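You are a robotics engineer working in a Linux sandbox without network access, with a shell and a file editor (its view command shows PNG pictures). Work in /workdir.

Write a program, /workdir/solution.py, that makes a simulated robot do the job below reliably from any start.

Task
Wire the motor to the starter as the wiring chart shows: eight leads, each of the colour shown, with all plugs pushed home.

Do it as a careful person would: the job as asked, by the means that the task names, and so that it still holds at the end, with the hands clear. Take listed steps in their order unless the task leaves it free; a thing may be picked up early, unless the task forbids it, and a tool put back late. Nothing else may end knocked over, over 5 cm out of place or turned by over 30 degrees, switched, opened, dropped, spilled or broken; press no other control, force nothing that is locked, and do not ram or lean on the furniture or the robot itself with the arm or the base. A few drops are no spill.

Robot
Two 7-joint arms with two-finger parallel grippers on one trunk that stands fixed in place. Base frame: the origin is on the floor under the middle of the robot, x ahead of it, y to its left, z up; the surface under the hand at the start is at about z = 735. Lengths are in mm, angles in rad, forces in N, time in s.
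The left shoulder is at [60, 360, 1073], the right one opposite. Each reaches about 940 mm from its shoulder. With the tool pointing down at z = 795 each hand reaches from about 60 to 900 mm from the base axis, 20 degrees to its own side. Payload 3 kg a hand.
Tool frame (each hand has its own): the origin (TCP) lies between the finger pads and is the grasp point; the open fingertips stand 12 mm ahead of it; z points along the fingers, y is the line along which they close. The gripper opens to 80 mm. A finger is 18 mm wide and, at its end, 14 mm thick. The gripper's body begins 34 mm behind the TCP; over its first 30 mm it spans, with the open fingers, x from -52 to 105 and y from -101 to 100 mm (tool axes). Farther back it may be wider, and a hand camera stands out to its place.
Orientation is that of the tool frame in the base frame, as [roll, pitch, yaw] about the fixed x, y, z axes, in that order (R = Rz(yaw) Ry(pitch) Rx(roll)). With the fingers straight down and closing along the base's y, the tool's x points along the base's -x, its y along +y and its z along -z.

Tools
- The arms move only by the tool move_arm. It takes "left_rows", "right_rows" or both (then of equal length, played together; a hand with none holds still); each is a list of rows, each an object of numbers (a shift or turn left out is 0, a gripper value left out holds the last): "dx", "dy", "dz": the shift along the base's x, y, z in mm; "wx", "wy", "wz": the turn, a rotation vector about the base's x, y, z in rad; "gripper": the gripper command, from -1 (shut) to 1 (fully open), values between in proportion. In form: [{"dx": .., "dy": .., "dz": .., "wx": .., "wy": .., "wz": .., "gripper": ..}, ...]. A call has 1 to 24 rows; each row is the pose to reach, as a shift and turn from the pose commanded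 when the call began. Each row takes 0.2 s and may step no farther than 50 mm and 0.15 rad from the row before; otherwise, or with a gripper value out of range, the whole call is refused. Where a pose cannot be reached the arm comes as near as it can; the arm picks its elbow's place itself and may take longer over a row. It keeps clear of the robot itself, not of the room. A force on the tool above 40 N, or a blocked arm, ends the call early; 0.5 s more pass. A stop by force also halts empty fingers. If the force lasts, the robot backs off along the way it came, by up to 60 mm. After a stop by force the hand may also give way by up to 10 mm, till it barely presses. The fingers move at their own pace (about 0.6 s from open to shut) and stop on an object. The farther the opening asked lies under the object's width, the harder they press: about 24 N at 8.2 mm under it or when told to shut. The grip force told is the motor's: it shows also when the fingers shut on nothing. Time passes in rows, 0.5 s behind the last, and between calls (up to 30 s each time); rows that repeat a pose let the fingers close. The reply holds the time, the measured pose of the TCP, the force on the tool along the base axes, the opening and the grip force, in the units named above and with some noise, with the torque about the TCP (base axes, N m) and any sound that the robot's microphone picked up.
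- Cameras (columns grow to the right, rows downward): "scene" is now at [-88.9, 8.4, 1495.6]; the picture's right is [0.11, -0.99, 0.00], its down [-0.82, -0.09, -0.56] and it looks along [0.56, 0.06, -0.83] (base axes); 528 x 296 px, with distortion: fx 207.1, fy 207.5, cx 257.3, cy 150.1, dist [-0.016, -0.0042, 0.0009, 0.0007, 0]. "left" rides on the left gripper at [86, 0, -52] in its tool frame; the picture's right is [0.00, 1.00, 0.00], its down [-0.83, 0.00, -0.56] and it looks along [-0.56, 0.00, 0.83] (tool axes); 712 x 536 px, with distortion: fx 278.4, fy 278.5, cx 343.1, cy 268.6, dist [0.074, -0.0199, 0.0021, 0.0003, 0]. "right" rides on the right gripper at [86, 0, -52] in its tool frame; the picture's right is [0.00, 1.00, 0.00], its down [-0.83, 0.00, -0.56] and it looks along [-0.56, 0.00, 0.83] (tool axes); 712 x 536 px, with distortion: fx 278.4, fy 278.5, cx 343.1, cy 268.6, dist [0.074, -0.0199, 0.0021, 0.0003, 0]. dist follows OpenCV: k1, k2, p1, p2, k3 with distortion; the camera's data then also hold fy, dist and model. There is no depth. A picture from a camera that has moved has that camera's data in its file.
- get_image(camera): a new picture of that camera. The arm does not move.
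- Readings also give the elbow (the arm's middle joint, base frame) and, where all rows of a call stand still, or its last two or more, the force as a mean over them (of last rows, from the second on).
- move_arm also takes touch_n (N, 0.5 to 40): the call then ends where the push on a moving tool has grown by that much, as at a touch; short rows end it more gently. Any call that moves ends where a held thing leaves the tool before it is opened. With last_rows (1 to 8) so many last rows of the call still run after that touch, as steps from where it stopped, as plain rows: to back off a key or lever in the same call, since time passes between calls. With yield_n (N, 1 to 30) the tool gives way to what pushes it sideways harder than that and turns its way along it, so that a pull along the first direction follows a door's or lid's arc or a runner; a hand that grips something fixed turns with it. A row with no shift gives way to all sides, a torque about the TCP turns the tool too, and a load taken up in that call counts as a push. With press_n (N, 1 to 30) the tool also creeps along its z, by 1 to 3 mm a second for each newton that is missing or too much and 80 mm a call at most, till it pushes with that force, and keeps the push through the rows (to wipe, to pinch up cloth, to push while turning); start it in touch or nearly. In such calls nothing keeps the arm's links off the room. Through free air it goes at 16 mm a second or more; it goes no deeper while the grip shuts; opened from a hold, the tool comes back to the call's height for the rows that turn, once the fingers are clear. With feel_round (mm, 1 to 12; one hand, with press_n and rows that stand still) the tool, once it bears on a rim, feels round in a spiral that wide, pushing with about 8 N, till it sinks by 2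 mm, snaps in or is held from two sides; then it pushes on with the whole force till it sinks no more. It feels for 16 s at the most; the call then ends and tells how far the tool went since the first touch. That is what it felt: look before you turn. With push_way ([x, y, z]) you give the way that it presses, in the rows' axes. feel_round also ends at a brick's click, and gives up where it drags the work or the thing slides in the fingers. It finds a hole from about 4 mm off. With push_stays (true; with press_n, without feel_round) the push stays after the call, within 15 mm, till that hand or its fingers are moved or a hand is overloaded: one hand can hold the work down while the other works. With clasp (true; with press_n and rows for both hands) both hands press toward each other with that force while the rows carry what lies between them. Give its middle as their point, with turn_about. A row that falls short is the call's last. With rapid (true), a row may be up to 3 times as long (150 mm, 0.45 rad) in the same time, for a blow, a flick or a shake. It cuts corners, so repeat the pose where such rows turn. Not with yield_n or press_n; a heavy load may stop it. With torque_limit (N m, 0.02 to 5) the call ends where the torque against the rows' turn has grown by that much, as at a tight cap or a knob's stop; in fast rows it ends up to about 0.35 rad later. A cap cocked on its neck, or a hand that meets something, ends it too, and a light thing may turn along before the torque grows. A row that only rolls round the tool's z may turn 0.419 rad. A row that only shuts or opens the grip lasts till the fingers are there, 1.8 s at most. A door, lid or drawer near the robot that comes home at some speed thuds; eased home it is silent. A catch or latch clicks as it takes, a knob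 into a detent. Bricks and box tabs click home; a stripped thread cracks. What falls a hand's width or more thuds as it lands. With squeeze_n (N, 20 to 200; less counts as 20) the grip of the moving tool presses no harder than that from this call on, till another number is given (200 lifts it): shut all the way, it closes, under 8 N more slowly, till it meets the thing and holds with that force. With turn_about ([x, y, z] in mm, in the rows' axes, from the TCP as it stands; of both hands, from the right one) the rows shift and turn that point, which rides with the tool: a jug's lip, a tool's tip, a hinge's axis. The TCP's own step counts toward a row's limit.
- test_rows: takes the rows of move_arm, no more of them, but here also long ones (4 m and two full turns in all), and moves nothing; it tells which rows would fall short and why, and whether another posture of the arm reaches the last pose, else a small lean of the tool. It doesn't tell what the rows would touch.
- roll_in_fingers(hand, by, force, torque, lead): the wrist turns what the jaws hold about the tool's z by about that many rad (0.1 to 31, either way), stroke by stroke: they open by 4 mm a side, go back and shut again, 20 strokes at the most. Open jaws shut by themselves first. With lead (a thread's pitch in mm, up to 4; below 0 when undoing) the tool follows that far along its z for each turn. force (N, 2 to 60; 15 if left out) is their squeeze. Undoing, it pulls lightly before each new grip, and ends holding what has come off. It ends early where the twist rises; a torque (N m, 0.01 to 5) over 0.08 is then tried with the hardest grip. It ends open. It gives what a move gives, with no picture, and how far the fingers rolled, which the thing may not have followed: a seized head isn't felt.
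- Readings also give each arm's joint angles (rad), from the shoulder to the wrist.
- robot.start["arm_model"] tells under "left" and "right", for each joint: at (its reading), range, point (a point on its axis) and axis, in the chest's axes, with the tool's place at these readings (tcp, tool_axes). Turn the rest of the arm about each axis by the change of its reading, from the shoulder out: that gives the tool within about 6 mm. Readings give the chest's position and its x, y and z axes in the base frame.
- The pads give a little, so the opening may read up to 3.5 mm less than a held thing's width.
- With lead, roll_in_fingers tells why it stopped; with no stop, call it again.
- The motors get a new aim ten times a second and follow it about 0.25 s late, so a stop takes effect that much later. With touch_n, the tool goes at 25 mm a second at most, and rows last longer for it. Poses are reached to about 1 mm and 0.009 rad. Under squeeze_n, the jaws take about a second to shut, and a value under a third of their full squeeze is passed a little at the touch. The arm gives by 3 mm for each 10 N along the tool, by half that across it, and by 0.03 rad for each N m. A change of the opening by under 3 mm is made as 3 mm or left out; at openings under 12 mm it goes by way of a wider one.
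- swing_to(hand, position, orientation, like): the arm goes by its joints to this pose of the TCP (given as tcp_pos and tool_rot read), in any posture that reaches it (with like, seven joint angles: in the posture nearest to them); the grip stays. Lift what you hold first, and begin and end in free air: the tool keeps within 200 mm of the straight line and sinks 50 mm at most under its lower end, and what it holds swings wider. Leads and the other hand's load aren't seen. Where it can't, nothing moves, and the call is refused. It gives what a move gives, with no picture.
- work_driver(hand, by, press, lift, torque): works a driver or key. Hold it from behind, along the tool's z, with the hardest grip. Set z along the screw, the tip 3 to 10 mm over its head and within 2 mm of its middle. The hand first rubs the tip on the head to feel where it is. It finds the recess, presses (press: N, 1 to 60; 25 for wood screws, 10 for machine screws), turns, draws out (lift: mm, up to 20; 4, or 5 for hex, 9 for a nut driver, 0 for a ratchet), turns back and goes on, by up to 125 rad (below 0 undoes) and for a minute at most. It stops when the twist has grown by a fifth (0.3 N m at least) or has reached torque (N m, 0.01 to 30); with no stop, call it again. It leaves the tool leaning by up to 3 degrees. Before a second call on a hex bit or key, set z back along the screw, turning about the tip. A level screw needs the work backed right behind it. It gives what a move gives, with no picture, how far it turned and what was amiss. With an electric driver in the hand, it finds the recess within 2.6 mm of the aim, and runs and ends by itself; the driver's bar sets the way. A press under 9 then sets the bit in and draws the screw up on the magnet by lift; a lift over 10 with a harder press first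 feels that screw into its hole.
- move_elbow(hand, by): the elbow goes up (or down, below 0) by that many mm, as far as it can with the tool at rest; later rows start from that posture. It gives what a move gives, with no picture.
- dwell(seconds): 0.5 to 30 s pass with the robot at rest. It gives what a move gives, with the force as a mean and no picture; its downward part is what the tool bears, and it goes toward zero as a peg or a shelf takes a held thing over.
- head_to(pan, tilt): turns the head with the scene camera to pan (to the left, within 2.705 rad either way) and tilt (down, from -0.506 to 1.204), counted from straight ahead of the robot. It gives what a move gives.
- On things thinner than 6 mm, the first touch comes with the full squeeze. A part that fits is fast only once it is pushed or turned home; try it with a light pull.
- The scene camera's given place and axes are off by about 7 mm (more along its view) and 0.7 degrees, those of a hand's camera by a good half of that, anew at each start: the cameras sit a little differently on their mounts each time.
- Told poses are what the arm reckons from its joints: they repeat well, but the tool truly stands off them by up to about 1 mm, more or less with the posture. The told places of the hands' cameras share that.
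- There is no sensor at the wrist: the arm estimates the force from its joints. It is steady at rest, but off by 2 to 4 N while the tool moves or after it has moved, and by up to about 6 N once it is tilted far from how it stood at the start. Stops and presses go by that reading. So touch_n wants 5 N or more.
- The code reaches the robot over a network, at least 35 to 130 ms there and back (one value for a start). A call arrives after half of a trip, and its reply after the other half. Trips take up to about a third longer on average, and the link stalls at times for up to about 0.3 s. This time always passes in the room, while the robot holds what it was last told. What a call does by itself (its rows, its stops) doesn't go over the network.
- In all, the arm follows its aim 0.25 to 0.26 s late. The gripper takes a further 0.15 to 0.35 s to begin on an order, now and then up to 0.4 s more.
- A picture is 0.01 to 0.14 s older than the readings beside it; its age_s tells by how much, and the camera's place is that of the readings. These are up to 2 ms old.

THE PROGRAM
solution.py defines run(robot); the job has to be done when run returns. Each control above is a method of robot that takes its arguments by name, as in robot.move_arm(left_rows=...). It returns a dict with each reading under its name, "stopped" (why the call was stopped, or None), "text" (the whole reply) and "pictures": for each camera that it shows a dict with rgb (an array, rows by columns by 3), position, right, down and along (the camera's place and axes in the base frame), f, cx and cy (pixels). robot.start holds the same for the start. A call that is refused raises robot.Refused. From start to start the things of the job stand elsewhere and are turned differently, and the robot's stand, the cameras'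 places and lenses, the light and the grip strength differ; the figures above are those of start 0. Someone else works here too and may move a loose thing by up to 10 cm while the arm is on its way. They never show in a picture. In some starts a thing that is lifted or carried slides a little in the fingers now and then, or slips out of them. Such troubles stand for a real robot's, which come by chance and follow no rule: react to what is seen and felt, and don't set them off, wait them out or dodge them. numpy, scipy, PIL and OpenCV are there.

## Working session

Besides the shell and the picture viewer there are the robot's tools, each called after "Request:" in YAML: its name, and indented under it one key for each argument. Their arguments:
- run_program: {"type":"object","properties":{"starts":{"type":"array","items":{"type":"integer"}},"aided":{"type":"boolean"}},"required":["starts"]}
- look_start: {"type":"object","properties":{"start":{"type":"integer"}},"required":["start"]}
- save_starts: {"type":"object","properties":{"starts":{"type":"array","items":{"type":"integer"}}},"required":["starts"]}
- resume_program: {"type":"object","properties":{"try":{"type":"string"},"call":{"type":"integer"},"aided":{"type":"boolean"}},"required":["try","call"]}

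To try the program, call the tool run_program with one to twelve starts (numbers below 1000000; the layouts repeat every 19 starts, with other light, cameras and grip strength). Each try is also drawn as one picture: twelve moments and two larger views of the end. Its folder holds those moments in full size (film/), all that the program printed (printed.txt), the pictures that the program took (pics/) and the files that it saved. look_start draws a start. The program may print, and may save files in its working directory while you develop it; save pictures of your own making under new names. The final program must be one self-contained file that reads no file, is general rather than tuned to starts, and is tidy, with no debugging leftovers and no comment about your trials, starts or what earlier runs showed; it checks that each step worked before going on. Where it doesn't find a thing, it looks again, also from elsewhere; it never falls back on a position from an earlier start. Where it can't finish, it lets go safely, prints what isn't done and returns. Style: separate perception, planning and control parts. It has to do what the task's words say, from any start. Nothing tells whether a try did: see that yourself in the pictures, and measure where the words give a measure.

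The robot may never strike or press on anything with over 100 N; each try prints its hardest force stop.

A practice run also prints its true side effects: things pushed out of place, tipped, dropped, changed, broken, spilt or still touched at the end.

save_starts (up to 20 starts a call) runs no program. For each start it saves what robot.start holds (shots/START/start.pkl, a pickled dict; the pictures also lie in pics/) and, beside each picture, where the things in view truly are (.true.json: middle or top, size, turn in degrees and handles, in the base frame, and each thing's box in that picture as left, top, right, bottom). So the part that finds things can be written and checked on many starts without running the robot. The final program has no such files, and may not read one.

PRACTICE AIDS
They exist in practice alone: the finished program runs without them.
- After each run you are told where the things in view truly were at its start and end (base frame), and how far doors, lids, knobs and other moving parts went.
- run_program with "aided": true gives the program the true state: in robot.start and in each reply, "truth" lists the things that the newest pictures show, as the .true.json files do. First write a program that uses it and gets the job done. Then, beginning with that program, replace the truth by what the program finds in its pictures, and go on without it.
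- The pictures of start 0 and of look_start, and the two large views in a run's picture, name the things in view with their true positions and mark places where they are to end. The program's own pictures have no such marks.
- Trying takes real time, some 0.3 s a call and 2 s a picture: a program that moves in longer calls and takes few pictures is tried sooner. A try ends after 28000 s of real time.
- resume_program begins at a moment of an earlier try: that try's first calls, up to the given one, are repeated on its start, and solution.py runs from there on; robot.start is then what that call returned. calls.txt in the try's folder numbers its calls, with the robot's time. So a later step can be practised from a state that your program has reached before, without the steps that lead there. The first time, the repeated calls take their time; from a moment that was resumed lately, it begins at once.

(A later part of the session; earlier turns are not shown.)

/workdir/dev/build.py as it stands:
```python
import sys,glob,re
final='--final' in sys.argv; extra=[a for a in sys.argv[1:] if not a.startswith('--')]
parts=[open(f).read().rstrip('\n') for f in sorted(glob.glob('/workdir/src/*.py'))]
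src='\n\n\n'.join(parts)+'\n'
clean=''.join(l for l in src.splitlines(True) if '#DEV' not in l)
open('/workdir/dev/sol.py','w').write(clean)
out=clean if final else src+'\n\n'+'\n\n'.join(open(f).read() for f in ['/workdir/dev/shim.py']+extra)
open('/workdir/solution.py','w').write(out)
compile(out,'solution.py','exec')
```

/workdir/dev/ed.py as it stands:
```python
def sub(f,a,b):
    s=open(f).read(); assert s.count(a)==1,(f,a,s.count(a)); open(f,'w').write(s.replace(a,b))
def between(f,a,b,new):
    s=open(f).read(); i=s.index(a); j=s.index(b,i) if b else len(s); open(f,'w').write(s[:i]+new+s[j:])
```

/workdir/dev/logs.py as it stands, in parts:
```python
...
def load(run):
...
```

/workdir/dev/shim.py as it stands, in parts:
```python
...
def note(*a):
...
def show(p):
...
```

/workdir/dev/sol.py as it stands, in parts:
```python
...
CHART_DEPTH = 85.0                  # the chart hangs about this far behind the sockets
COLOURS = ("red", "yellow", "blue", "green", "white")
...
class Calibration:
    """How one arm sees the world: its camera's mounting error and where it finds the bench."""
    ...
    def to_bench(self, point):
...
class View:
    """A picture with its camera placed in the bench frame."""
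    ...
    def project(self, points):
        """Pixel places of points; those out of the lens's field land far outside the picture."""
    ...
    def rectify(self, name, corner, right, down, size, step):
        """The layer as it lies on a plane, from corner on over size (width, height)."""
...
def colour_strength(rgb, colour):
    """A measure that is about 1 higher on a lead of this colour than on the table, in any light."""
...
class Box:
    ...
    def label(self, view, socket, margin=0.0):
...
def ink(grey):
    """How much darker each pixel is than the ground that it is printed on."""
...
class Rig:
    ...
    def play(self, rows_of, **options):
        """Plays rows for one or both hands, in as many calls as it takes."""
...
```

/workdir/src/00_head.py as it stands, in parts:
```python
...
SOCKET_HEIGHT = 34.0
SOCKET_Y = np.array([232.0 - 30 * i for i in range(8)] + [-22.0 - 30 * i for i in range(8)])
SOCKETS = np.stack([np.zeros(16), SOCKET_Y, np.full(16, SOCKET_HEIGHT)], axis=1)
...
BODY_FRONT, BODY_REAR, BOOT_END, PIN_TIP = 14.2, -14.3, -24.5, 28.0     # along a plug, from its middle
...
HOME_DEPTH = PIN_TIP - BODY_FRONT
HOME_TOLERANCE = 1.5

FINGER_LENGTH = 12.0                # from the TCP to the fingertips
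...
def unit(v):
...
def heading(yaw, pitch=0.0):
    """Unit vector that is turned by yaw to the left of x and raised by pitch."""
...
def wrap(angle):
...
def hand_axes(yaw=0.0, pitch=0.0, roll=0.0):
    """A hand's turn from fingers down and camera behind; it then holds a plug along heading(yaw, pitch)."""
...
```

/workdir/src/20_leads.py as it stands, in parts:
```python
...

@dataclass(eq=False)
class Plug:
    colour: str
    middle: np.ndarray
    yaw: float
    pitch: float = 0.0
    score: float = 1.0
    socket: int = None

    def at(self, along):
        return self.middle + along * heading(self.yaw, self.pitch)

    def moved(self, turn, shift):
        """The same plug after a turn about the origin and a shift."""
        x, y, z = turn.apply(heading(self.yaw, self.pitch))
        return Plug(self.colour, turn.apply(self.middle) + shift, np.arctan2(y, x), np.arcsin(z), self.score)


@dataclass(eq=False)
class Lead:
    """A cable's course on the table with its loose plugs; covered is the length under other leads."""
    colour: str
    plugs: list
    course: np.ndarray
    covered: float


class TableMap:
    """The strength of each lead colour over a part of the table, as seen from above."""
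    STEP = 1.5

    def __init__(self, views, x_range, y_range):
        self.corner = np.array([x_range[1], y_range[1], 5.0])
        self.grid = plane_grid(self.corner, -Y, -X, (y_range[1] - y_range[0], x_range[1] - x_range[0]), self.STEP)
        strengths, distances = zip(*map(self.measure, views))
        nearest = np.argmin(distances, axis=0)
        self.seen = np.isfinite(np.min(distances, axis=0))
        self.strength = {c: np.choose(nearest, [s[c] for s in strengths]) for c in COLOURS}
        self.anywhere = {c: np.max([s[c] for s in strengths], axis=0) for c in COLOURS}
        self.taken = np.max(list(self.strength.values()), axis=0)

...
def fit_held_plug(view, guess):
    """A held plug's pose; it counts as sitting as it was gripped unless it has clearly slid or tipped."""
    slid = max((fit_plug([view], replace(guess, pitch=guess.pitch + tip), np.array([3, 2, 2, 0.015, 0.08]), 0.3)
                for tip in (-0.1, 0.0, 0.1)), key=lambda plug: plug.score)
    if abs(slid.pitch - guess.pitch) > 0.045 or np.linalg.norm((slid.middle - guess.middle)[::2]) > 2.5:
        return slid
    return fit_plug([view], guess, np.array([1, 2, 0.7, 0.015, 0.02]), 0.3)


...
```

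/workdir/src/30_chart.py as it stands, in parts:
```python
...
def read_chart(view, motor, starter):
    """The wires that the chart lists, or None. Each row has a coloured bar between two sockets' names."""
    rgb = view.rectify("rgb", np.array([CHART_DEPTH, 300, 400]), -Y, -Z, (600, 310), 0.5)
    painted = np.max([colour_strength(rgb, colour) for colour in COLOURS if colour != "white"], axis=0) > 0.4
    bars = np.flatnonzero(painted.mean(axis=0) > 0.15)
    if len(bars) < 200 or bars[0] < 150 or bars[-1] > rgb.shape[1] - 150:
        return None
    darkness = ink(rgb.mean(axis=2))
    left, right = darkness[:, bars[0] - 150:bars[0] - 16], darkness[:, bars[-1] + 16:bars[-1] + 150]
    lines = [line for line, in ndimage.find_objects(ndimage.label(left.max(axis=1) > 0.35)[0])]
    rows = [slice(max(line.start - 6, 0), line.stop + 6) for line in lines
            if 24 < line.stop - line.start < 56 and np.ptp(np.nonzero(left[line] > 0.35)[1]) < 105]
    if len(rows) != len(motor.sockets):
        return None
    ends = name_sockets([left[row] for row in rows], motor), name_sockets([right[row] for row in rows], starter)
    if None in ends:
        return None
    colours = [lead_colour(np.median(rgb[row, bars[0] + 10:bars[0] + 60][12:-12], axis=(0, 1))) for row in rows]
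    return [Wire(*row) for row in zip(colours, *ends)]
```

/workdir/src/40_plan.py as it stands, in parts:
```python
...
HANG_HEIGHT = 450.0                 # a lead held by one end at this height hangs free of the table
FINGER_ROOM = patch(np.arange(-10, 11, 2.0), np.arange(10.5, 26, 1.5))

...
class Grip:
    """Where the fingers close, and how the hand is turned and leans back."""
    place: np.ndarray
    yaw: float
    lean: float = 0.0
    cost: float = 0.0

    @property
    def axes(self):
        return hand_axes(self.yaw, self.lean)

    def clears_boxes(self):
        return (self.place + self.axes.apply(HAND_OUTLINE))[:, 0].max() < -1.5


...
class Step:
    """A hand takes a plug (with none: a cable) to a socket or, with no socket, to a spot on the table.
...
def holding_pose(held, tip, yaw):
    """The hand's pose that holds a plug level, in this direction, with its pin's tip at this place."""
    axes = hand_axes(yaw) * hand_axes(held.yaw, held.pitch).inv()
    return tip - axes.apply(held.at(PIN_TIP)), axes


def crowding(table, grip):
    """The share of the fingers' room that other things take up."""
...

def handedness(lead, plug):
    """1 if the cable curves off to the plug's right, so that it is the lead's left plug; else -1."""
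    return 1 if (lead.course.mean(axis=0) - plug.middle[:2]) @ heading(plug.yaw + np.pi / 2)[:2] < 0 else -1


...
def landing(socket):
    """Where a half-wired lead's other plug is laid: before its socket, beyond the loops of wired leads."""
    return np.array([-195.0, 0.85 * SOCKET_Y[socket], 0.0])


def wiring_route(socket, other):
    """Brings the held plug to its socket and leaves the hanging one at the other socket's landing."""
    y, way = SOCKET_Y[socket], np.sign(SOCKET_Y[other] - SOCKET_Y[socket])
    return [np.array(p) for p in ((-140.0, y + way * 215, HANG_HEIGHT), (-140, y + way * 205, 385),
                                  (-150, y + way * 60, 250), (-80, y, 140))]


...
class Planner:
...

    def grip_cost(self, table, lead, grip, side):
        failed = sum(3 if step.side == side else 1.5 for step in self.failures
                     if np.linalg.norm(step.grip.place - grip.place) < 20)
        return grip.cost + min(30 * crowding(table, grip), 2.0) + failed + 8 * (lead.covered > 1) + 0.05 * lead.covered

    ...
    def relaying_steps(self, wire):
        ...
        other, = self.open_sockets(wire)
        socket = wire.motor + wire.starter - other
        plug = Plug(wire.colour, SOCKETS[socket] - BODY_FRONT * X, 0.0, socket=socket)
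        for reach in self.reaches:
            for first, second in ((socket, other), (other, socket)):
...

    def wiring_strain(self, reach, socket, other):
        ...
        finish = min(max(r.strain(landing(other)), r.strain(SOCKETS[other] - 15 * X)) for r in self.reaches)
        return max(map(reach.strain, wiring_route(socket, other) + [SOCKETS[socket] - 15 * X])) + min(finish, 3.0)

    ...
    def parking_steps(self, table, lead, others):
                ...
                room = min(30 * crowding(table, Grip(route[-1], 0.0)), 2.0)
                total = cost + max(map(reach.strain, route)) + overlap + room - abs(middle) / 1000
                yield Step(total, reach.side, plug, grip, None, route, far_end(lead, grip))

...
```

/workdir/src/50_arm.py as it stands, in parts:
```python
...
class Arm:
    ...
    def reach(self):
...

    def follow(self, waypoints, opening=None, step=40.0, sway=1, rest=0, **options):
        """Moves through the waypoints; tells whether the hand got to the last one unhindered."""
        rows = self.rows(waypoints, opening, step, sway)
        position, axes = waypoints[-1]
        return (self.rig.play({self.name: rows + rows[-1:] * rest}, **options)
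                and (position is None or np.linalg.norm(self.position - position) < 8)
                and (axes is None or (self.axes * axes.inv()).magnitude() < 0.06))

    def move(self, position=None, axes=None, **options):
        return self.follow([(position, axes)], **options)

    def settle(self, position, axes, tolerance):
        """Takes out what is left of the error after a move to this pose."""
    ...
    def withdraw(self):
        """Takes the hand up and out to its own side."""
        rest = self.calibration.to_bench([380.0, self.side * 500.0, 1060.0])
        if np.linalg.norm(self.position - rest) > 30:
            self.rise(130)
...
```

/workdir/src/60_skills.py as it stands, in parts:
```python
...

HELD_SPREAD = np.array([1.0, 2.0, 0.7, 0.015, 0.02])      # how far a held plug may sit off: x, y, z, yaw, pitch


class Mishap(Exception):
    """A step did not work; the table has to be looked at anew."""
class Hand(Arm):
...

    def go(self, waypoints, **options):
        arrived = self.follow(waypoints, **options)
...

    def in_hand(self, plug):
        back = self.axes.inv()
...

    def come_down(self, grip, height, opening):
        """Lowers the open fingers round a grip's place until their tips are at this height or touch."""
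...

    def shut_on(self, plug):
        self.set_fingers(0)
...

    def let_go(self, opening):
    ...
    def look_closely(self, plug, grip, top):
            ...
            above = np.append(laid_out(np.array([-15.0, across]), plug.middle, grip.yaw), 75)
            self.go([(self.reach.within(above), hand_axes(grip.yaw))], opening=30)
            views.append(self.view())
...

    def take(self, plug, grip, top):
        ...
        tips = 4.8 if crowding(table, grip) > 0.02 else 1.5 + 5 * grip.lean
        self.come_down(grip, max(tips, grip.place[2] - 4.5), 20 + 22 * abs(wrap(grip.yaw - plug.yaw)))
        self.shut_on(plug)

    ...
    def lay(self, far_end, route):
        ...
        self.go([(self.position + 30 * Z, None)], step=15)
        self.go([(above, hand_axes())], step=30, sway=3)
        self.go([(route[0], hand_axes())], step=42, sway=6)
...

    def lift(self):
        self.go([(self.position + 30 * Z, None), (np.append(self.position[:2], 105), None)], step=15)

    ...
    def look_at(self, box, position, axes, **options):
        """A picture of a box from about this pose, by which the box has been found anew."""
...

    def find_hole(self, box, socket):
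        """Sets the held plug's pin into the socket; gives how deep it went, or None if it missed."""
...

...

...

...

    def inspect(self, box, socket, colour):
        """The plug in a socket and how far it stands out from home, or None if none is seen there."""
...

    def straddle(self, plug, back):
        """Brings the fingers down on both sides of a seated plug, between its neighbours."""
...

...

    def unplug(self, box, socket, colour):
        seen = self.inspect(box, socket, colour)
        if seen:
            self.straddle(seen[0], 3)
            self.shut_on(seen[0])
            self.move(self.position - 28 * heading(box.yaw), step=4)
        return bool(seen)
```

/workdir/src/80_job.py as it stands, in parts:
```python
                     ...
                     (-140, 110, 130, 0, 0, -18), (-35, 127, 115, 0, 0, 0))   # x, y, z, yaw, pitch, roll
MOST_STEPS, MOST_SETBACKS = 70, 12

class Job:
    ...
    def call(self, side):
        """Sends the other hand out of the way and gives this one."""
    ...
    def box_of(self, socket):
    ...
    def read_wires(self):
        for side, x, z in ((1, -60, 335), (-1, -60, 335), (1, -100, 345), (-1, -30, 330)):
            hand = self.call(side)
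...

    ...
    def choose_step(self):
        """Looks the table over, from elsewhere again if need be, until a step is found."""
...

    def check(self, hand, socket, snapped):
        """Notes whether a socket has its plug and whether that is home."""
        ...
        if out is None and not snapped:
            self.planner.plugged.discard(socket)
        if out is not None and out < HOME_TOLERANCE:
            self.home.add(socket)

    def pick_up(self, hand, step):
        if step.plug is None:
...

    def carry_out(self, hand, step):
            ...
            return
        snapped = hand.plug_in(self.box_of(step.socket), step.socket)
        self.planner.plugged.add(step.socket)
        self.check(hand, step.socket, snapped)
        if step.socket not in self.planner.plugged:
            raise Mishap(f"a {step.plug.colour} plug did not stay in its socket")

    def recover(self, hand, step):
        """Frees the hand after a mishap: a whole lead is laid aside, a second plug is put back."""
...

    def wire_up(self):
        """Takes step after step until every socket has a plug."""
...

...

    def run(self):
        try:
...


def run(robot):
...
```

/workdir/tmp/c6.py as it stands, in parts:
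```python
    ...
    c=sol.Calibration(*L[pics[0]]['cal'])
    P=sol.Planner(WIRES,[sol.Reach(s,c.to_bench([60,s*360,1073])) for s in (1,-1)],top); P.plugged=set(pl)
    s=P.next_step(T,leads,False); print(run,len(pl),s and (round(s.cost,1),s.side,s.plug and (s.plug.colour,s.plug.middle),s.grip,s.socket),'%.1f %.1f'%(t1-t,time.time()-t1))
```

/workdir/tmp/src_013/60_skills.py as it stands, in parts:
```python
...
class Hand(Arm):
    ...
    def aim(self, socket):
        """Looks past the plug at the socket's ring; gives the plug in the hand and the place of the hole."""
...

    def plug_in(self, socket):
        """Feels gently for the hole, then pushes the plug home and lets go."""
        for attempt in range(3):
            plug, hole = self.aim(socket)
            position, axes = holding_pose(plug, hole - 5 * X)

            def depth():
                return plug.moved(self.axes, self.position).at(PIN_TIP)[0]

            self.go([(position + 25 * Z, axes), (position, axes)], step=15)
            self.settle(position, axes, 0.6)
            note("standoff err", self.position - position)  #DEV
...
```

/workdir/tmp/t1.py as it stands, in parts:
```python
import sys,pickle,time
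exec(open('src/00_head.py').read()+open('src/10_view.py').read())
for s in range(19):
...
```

```bash
cd /workdir && cp -r src tmp/src_015 && python3 - <<'E'
import sys; sys.path.insert(0,'dev')
from ed import *
P='src/40_plan.py'
between(P,'@dataclass(eq=False)\nclass Reach','@dataclass\nclass Grip','''@dataclass(eq=False)
class Reach:
    """Where an arm gets to with its fingers down, or tilted so that its wrist is nearer to the shoulder."""
    side: int
    shoulder: np.ndarray
    HAND_LENGTH, NEAREST, FARTHEST = 230.0, 272.0, 798.0
    TILTS = np.radians(np.arange(0, 41, 5))

    def wrist(self, point, tilt=0.0):
        """The wrist's place as seen from the shoulder."""
        offset = point - self.shoulder
        return offset + self.HAND_LENGTH * (np.cos(tilt) * Z - np.sin(tilt) * unit(offset * (X + Y)))

    def strain(self, point, yaw=0.0, tilt=0.0):
        """0 for a pose well within reach, growing toward the limits, infinite beyond them."""
        wrist = self.wrist(point, tilt)
        distance, bearing = np.linalg.norm(wrist), np.arctan2(wrist[1], wrist[0])
        across_chest = -self.side * bearing > np.radians(65 if wrist[2] > 100 else 55)
        if not self.NEAREST < distance < self.FARTHEST or across_chest or abs(yaw - bearing) > np.radians(143):
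            return np.inf
        return max(0.0, (distance - 640) / 160, (315 - distance) / 45) + tilt

    def least_tilt(self, point):
        distances = np.linalg.norm(self.wrist(point, self.TILTS[:, None]), axis=1)
        return self.TILTS[min(np.sum(distances > self.FARTHEST - 20), len(self.TILTS) - 1)]

    def route_strain(self, route):
        """The strain of a route through the air that ends with the fingers down."""
        return max(self.strain(route[-1]), *(self.strain(point, tilt=self.least_tilt(point)) for point in route))

    def pose_at(self, point):
        return point, Rotation.from_rotvec(self.least_tilt(point) * unit(np.cross(point - self.shoulder, Z)))

    def within(self, point):
        """The place nearest to a point, and at its height, that the arm gets to with its fingers down."""
        wrist = self.wrist(point)
        limits = np.sqrt(np.maximum(np.array([self.NEAREST + 8, self.FARTHEST]) ** 2 - wrist[2] ** 2, 0))
        out = np.linalg.norm(wrist[:2])
        return point + wrist * (X + Y) * (np.clip(out, *limits) / out - 1)


''')
sub(P,'''    """The hand's pose that holds a plug level, in this direction, with its pin's tip at this place."""
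    axes = hand_axes(yaw) * hand_axes(held.yaw, held.pitch).inv()''','''    """The hand's pose that holds a plug level, in this direction, with its pin's tip at this place."""
    axes = hand_axes(yaw) * hand_axes(held.yaw, min(held.pitch, MOST_NOD)).inv()''')
sub(P,'FINGER_ROOM =','MOST_NOD = 0.13                     # bent forward farther than this, the gripper would touch the boxes\nFINGER_ROOM =')
sub(P,'''def handedness(''','''def clearest_entry(table, plug, grip):
    """The shift along the cable to where the fingers have most room to come down behind a plug."""
    return min((-back * heading(plug.yaw) for back in (20, 30, 40, 50)),
               key=lambda shift: crowding(table, replace(grip, place=grip.place + shift)))


def handedness(''')
sub(P,'np.array([-195.0, 0.85 * SOCKET_Y[socket], 0.0])','np.array([-200.0, 0.85 * SOCKET_Y[socket], 0.0])')
sub(P,'''((-140.0, y + way * 215, HANG_HEIGHT), (-140, y + way * 205, 385),
                                  (-150, y + way * 60, 250)''','''((-152.0, y + way * 205, HANG_HEIGHT), (-152, y + way * 195, 385),
                                  (-155, y + way * 60, 250)''')
sub(P,'failed = sum(3 if step.side == side else 1.5 for','failed = sum(4 if step.side == side else 2.5 for')
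sub(P,'return max(map(reach.strain, wiring_route(socket, other) + [SOCKETS[socket] - 15 * X])) + min(finish, 3.0)','return reach.route_strain(wiring_route(socket, other) + [SOCKETS[socket] - 15 * X]) + min(finish, 3.0)')
sub(P,'total = cost + max(map(reach.strain, route)) + overlap','total = cost + reach.route_strain(route) + overlap')
sub(P,'''        plug = Plug(wire.colour, SOCKETS[socket] - BODY_FRONT * X, 0.0, socket=socket)
''','''        plug = self.plug_in(socket)
''')
sub(P,'''    def grip_cost(self''','''    def plug_in(self, socket):
        return Plug(self.colours[socket], SOCKETS[socket] - BODY_FRONT * X, 0.0, socket=socket)

    def nearest_side(self, socket):
        return min(self.reaches, key=lambda reach: np.linalg.norm(reach.wrist(SOCKETS[socket]))).side

    def reseating_step(self, socket):
        """The step that pulls a plug out and pushes it in again."""
        return Step(0.0, self.nearest_side(socket), self.plug_in(socket), Grip(landing(socket), 0.0), socket)

    def grip_cost(self''')
s=open(P).read().replace('self.plug_in(socket)','self.seated_plug(socket)').replace('def plug_in(self, socket)','def seated_plug(self, socket)'); open(P,'w').write(s)

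L='src/20_leads.py'
sub(L,'''    if abs(slid.pitch - guess.pitch) > 0.045 or np.linalg.norm((slid.middle - guess.middle)[::2]) > 2.5:
''','''    if abs(slid.pitch - guess.pitch) > 0.045 or np.ptp(view.project([guess.middle, slid.middle])[:, 1]) > 4:
''')

A='src/50_arm.py'
between(A,'    def follow(self','    def move(self','''    def follow(self, waypoints, opening=None, step=40.0, sway=1, rest=0, **options):
        """Moves through the waypoints; tells whether nothing stopped the hand."""
        rows = self.rows(waypoints, opening, step, sway)
        return self.rig.play({self.name: rows + rows[-1:] * rest}, **options)

    def is_at(self, position, axes, slack):
        return (np.linalg.norm(self.position - position) < slack
                and (axes is None or (self.axes * axes.inv()).magnitude() < slack / 130))

''')
sub(A,'''        rest = self.calibration.to_bench([380.0, self.side * 500.0, 1060.0])
''','''        rest = np.array([self.reach.shoulder[0] + 320, self.side * 540.0, 325.0])
''')

S='src/60_skills.py'
sub(S,'''HELD_SPREAD = np.array([1.0, 2.0, 0.7, 0.015, 0.02])      # how far a held plug may sit off: x, y, z, yaw, pitch
''','''ROCKING = np.radians([0, 0, 0, 0, 2, 2, 0, -4, -2, -2, 0, 4])       # a turn about the pin's tip for each push
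SAG = 0.6                                                           # how far the hand sinks as it moves forward
''')
between(S,'    def go(self','    def in_hand','''    def go(self, waypoints, slack=8.0, **options):
        """Moves through the waypoints and checks that the hand has arrived with what it held."""
        unhindered = self.follow(waypoints, **options)
        if self.held and self.gap < 7:
            colour, self.held = self.held.colour, None
            raise Mishap(f"a {colour} plug left the fingers")
        if not (unhindered and self.is_at(*waypoints[-1], slack)):
            raise Mishap(f"the {self.name} hand did not get where it was sent")

''')
between(S,'    def come_down','    def shut_on','''    def come_down(self, grip, height, opening, entries=(0.0,)):
        """Brings the open fingers round a grip's place, with their tips at this height.

        They come down at the first of the entries, as shifts from the place, where nothing is under them.
        """
        place = np.append(grip.place[:2], height + FINGER_LENGTH)
        for entry in entries:
            above = place + entry + 20 * Z
            self.go([(above, grip.axes)], opening=opening, step=25)
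            self.settle(above, grip.axes, 0.8)
            self.move(place + entry, grip.axes, step=6, touch_n=8)
            note("down", entry, self.position - place)  #DEV
            if self.position[2] - FINGER_LENGTH < max(grip.place[2] - 1.0, height + 1.0):
                if np.any(entry):
                    self.move(place, grip.axes, step=5, touch_n=10)
                return
            self.move(above, grip.axes)
        raise Mishap("something is in the fingers' way")

''')
sub(S,'''            self.go([(self.reach.within(above), hand_axes(grip.yaw))], opening=30)''','''            self.go([(self.reach.within(above), hand_axes(grip.yaw))], slack=50, opening=30)''')
sub(S,'''        self.come_down(grip, max(tips, grip.place[2] - 4.5), 20 + 22 * abs(wrap(grip.yaw - plug.yaw)))
''','''        opening = 20 + 22 * abs(wrap(grip.yaw - plug.yaw))
        self.come_down(grip, max(tips, grip.place[2] - 4.5), opening, (0.0, clearest_entry(table, plug, grip)))
''')
between(S,'        self.go([(above, hand_axes())], step=30','    def lift','''        self.go([(above, hand_axes())], slack=90, step=30, sway=3)
        self.go([self.reach.pose_at(route[0])], slack=90, step=42, sway=6)
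        self.go([self.reach.pose_at(point) for point in route[1:]], slack=30, step=26)

''')
between(S,'    def find_hole','    def inspect','''    def aim(self, box, socket):
        """Measures the held plug above its socket; gives the hand's pose with the pin just before the hole."""
        view = self.look_at(box, *holding_pose(self.held, box.place(SOCKETS[socket]) + 70 * Z, box.yaw))
        note("held", show(self.held), "| firm", show(self.in_hand(fit_held_plug(view, self.held_plug))))  #DEV
        self.held = self.in_hand(fit_held_plug(view, self.held_plug))
        if self.held.pitch > MOST_NOD + 0.07 or self.held.middle[0] < -6:
            raise Mishap(f"a {self.held.colour} plug has slid too far in the fingers")
        return holding_pose(self.held, box.place(SOCKETS[socket] - 5 * X) + SAG * Z, box.yaw)

    def depth_in(self, box, socket):
        return (self.held_plug.at(PIN_TIP) - box.place(SOCKETS[socket])) @ heading(box.yaw)

    def find_hole(self, box, socket):
        """Sets the pin into the socket, feeling round for it if need be; tells whether it went in."""
        way, before = heading(box.yaw), self.position  #DEV
        way = heading(box.yaw)
        self.move(self.position + 10.5 * way, step=3.5, touch_n=8)
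        note("probe", self.depth_in(box, socket), self.force, self.position - before)  #DEV
        if self.depth_in(box, socket) < 3.5:
            self.move(rest=2, press_n=10, feel_round=6, push_way=self.calibration.turn.apply(way).tolist())
            note("feel", self.depth_in(box, socket), self.position - before)  #DEV
        return self.depth_in(box, socket) > 3.5

    def push_home(self, box, socket):
        """Pushes until the plug snaps in, rocking one that binds; the box may yield a little meanwhile."""
        way = heading(box.yaw)
        self.move(self.position + (HOME_DEPTH + 4 - self.depth_in(box, socket)) * way, step=3, touch_n=24)
        note("push", self.depth_in(box, socket), self.force, self.rig.sounds)  #DEV
        for angle in ROCKING:
            if "snap" in self.rig.sounds or self.depth_in(box, socket) > HOME_DEPTH + 11:
                break
            tip, turn = self.held_plug.at(PIN_TIP), Rotation.from_rotvec(angle * np.cross(Z, way))
            stroke = np.clip((24 + self.force @ way) / 3, 0, 3)
            self.move(tip + turn.apply(self.position - tip) + stroke * way, turn * self.axes, touch_n=24)
            note("push", self.depth_in(box, socket), self.force, self.rig.sounds, np.degrees(angle))  #DEV
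        return "snap" in self.rig.sounds

    def plug_in(self, box, socket):
        """Plugs in the held plug and lets go of it once it has snapped in."""
        for _ in range(2):
            position, axes = self.aim(box, socket)
            self.go([(position + 45 * Z, axes), (position, axes)], step=15)
            self.settle(position, axes, 0.6)
            self.rig.sounds = ""
            if self.find_hole(box, socket) and self.push_home(box, socket):
                self.let_go(16)
                return
            position = position - 6 * heading(box.yaw)
            self.move(position, axes, step=5)
            self.go([(position + 45 * Z, axes)], step=15)
        raise Mishap(f"a {self.held.colour} plug does not go into its socket")

''')
sub(S,'''    def come_down(''','''    @property
    def held_plug(self):
        return self.held.moved(self.axes, self.position)

    def come_down(''')
between(S,'    def straddle',None,'''    def unplug(self, box, socket, colour):
        """Grips a seated plug between its neighbours and pulls it out; tells whether there was one."""
        seen = self.inspect(box, socket, colour)
        if seen:
            plug, _ = seen
            self.come_down(Grip(plug.at(-3), plug.yaw), SOCKET_HEIGHT - 4.5, 16)
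            self.shut_on(plug)
            self.move(self.position - 28 * heading(box.yaw), step=4)
        return bool(seen)
''')
sub('src/00_head.py','HOME_TOLERANCE = 1.5','HOME_TOLERANCE = 2.2')

J='src/80_job.py'
between(J,'    def check(self','    def pick_up','''    def check(self, hand, socket):
        """Notes whether a socket's plug is home; tells whether it has a plug at all."""
        seen = hand.inspect(self.box_of(socket), socket, self.planner.colours[socket])
        if seen and seen[1] < HOME_TOLERANCE:
            self.home.add(socket)
        return bool(seen)

''')
sub(J,'''            self.planner.plugged.discard(socket)
            if not pulled:''','''            self.planner.plugged.discard(socket)
            self.home.discard(socket)
            if not pulled:''')
between(J,'        snapped = hand.plug_in','    def recover','''        hand.plug_in(self.box_of(step.socket), step.socket)
        self.planner.plugged.add(step.socket)
        self.check(hand, step.socket)

''')
between(J,'    def wire_up','    def run(self','''    def attempt(self, step):
        hand = self.call(step.side)
        try:
            self.carry_out(hand, step)
        except Mishap as mishap:
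            print(f"Trying again: {mishap}.")
            note("MISHAP", mishap)  #DEV
            self.planner.failures.append(step)
            self.recover(hand, step)

    def wire_up(self):
        """Takes step after step until every socket has a plug."""
        while len(self.planner.plugged) < len(SOCKETS):
            self.steps += 1
            if self.steps > MOST_STEPS:
                raise Mishap("too many steps have failed")
            self.attempt(self.choose_step())

    def check_all(self):
        """Looks at every plug once more and seats anew those that stand out."""
        self.home.clear()
        for socket in sorted(self.planner.plugged):
            try:
                if not self.check(self.call(self.planner.nearest_side(socket)), socket):
                    self.planner.plugged.discard(socket)
                elif socket not in self.home:
                    self.attempt(self.planner.reseating_step(socket))
            except Mishap as mishap:
                print(f"Socket {socket + 1} from the left could not be checked: {mishap}.")

''')
sub(J,'MOST_STEPS, MOST_SETBACKS = 70, 12','MOST_STEPS = 70')
E
python3 dev/build.py && sed -i 's/Planner(WIRES/Planner(WIRES/' tmp/c6.py && python3 tmp/c6.py; grep -n "chart\|likeness" runs/015_start*/dev.txt | grep -B1 -A0 "chart None" | cut -c1-150
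```

```text
013_start1 6 (np.float64(0.9), 1, ('blue', array([-40.5, 207. ,   6. ])), Grip(place=array([-47.5, 207. ,   6. ]), yaw=np.float64(0.0), lean=np.float64(0.13962634015954636), cost=np.float64(0.6792526803190928)), 2) 1.8 0.4
013_start7 12 (np.float64(1.4), -1, ('red', array([ -40.5, -321. ,    6. ])), Grip(place=array([ -47.5, -321. ,    6. ]), yaw=np.float64(0.0), lean=np.float64(0.13962634015954636), cost=np.float64(0.6792526803190928)), 8) 1.2 0.2
013_start10 0 (np.float64(0.7), 1, ('white', array([-43.5, -13.5,   6. ])), Grip(place=array([-47.5, -14. ,   6. ]), yaw=np.float64(-0.008726646259971549), lean=np.float64(0.13962634015954636), cost=np.float64(0.6585053606381854)), 7) 1.7 0.6
013_start12 1 (np.float64(0.4), 1, ('white', array([-177.,  -39.,    6.])), Grip(place=array([-177.8,  -41.9,    6. ]), yaw=np.float64(1.3089969389957474), lean=np.float64(0.0), cost=np.float64(0.0)), 7) 1.6 0.0
013_start3 15 (np.float64(0.0), 1, ('white', array([-202.5,  -36. ,    6. ])), Grip(place=array([-202.9,  -39. ,    6. ]), yaw=np.float64(1.439896632895322), lean=np.float64(0.0), cost=np.float64(0.0)), 7) 1.0 0.0
runs/015_start0/dev.txt:46:chart None
--
runs/015_start3/dev.txt:48:chart [('red', np.int64(0), np.int64(8)), ('yellow', np.int64(1), np.int64(9)), ('blue', np.int64(2), np.int64(10)), ('yell
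runs/015_start4/dev.txt:46:chart None
--
runs/015_start5/dev.txt:48:chart [('red', np.int64(0), np.int64(8)), ('yellow', np.int64(1), np.int64(9)), ('blue', np.int64(2), np.int64(10)), ('yell
runs/015_start6/dev.txt:46:chart None
--
runs/015_start8/dev.txt:48:chart [('red', np.int64(0), np.int64(8)), ('yellow', np.int64(1), np.int64(9)), ('blue', np.int64(2), np.int64(10)), ('yell
runs/015_start9/dev.txt:46:chart None
```

```bash
cd /workdir && for s in 0 4 6 9; do sed -n 44,49p runs/015_start$s/dev.txt | cut -c1-100; done | grep -v chart | head -12; python3 - <<'E'
import sys,pickle; sys.path.insert(0,'dev')
from sol import *
def pic(run,k):
    with open(f'runs/{run}/log.pkl','rb') as f:
        for _ in range(k+1): r=pickle.load(f)
    return r
T=[]
for s in (0,4,6,9,1,2):
    r=pic(f'015_start{s}',17); v=View(r['pic'],Calibration(*r['cal']))
    rgb = v.rectify("rgb", np.array([CHART_DEPTH, 300, 400]), -Y, -Z, (600, 310), 0.5)
    painted = np.max([colour_strength(rgb, colour) for colour in COLOURS if colour != "white"], axis=0) > 0.4
    bars = np.flatnonzero(painted.mean(axis=0) > 0.15)
    print(s,r['arm'],len(bars),bars[:1],bars[-1:])
    darkness = ink(rgb.mean(axis=2))
    left = darkness[:, bars[0] - 150:bars[0] - 16]
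    if left.size:
        lines = [line for line, in ndimage.find_objects(ndimage.label(left.max(axis=1) > 0.35)[0])]
        print([(l.stop-l.start,int(np.ptp(np.nonzero(left[l] > 0.35)[1]))) for l in lines])
    T.append(cv2.resize(np.clip(rgb[:,:,::-1],0,255).astype(np.uint8),None,fx=.45,fy=.45))
cv2.imwrite('tmp/s0.png',np.vstack([np.hstack(T[:2]),np.hstack(T[2:4]),np.hstack(T[4:])]))
E
```

```text
PIC 17 left t 64.90
move ['left_rows'] [array([-130.3,  149.2,  301. ])]  0 {} 67.60
move ['left_rows'] [array([-129.8,  149.4,  300.8])]  0 {} 68.50
move ['left_rows'] [array([-192. ,  359.1,  324.8])]  0 {} 70.30
move ['right_rows'] [array([-60.4,   0.5, 335.2])]  0 {} 74.30
PIC 17 left t 61.80
move ['left_rows'] [array([-130.1,  150. ,  300. ])]  0 {} 64.20
move ['left_rows'] [array([-129.9,  149.8,  300.4])]  0 {} 65.00
move ['left_rows'] [array([-193. ,  360.3,  324.9])]  0 {} 66.90
move ['right_rows'] [array([-59.8,   0.3, 333.9])]  0 {} 70.90
PIC 17 left t 58.40
move ['left_rows'] [array([-130.5,  149.6,  300.4])]  0 {} 61.00
0 left 442 [381] [822]
[(42, 103), (36, 133), (41, 69), (41, 68), (41, 85), (41, 67), (40, 67), (40, 83), (41, 72), (41, 74)]
4 left 441 [380] [820]
[(42, 100), (36, 133), (40, 67), (40, 68), (40, 85), (40, 65), (41, 65), (40, 82), (41, 72), (41, 72)]
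6 left 442 [381] [822]
[(42, 97), (36, 133), (40, 68), (41, 68), (41, 86), (40, 66), (41, 67), (40, 83), (41, 71), (41, 73)]
9 left 442 [379] [820]
[(7, 9), (48, 101), (37, 133), (41, 70), (41, 69), (41, 86), (40, 67), (40, 68), (40, 84), (41, 72), (41, 73)]
1 left 443 [382] [824]
[(7, 9), (42, 114), (37, 133), (41, 68), (41, 69), (42, 86), (40, 67), (41, 67), (40, 83), (41, 72), (41, 74)]
2 left 442 [380] [821]
[(6, 8), (42, 114), (36, 133), (40, 68), (41, 68), (41, 85), (41, 66), (40, 66), (40, 83), (41, 71), (41, 74)]
```

View /workdir/tmp/s0.png

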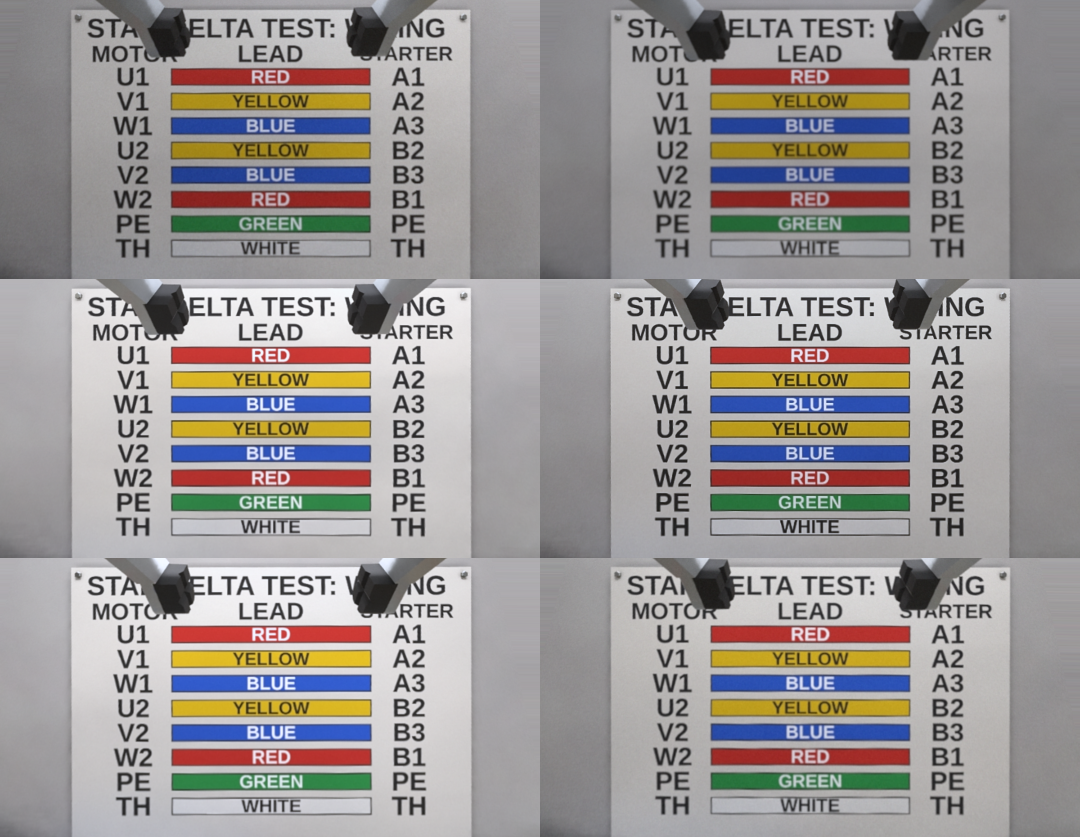

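```bash
cd /workdir && python3 - <<'E'
import sys; sys.path.insert(0,'dev')
from ed import *
between('src/30_chart.py','    rows = [slice(','    if len(rows)','''    rows = [slice(max(line.start - 6, 0), line.stop + 6) for line in lines if 24 < line.stop - line.start < 56]
    rows = rows[-len(motor.sockets):]
''')
sub('src/80_job.py','((1, -60, 335), (-1, -60, 335), (1, -100, 345), (-1, -30, 330))','((1, -60, 345), (-1, -60, 345), (1, -100, 355), (-1, -30, 335))')
E
python3 dev/build.py
```

```text
(no output)
```

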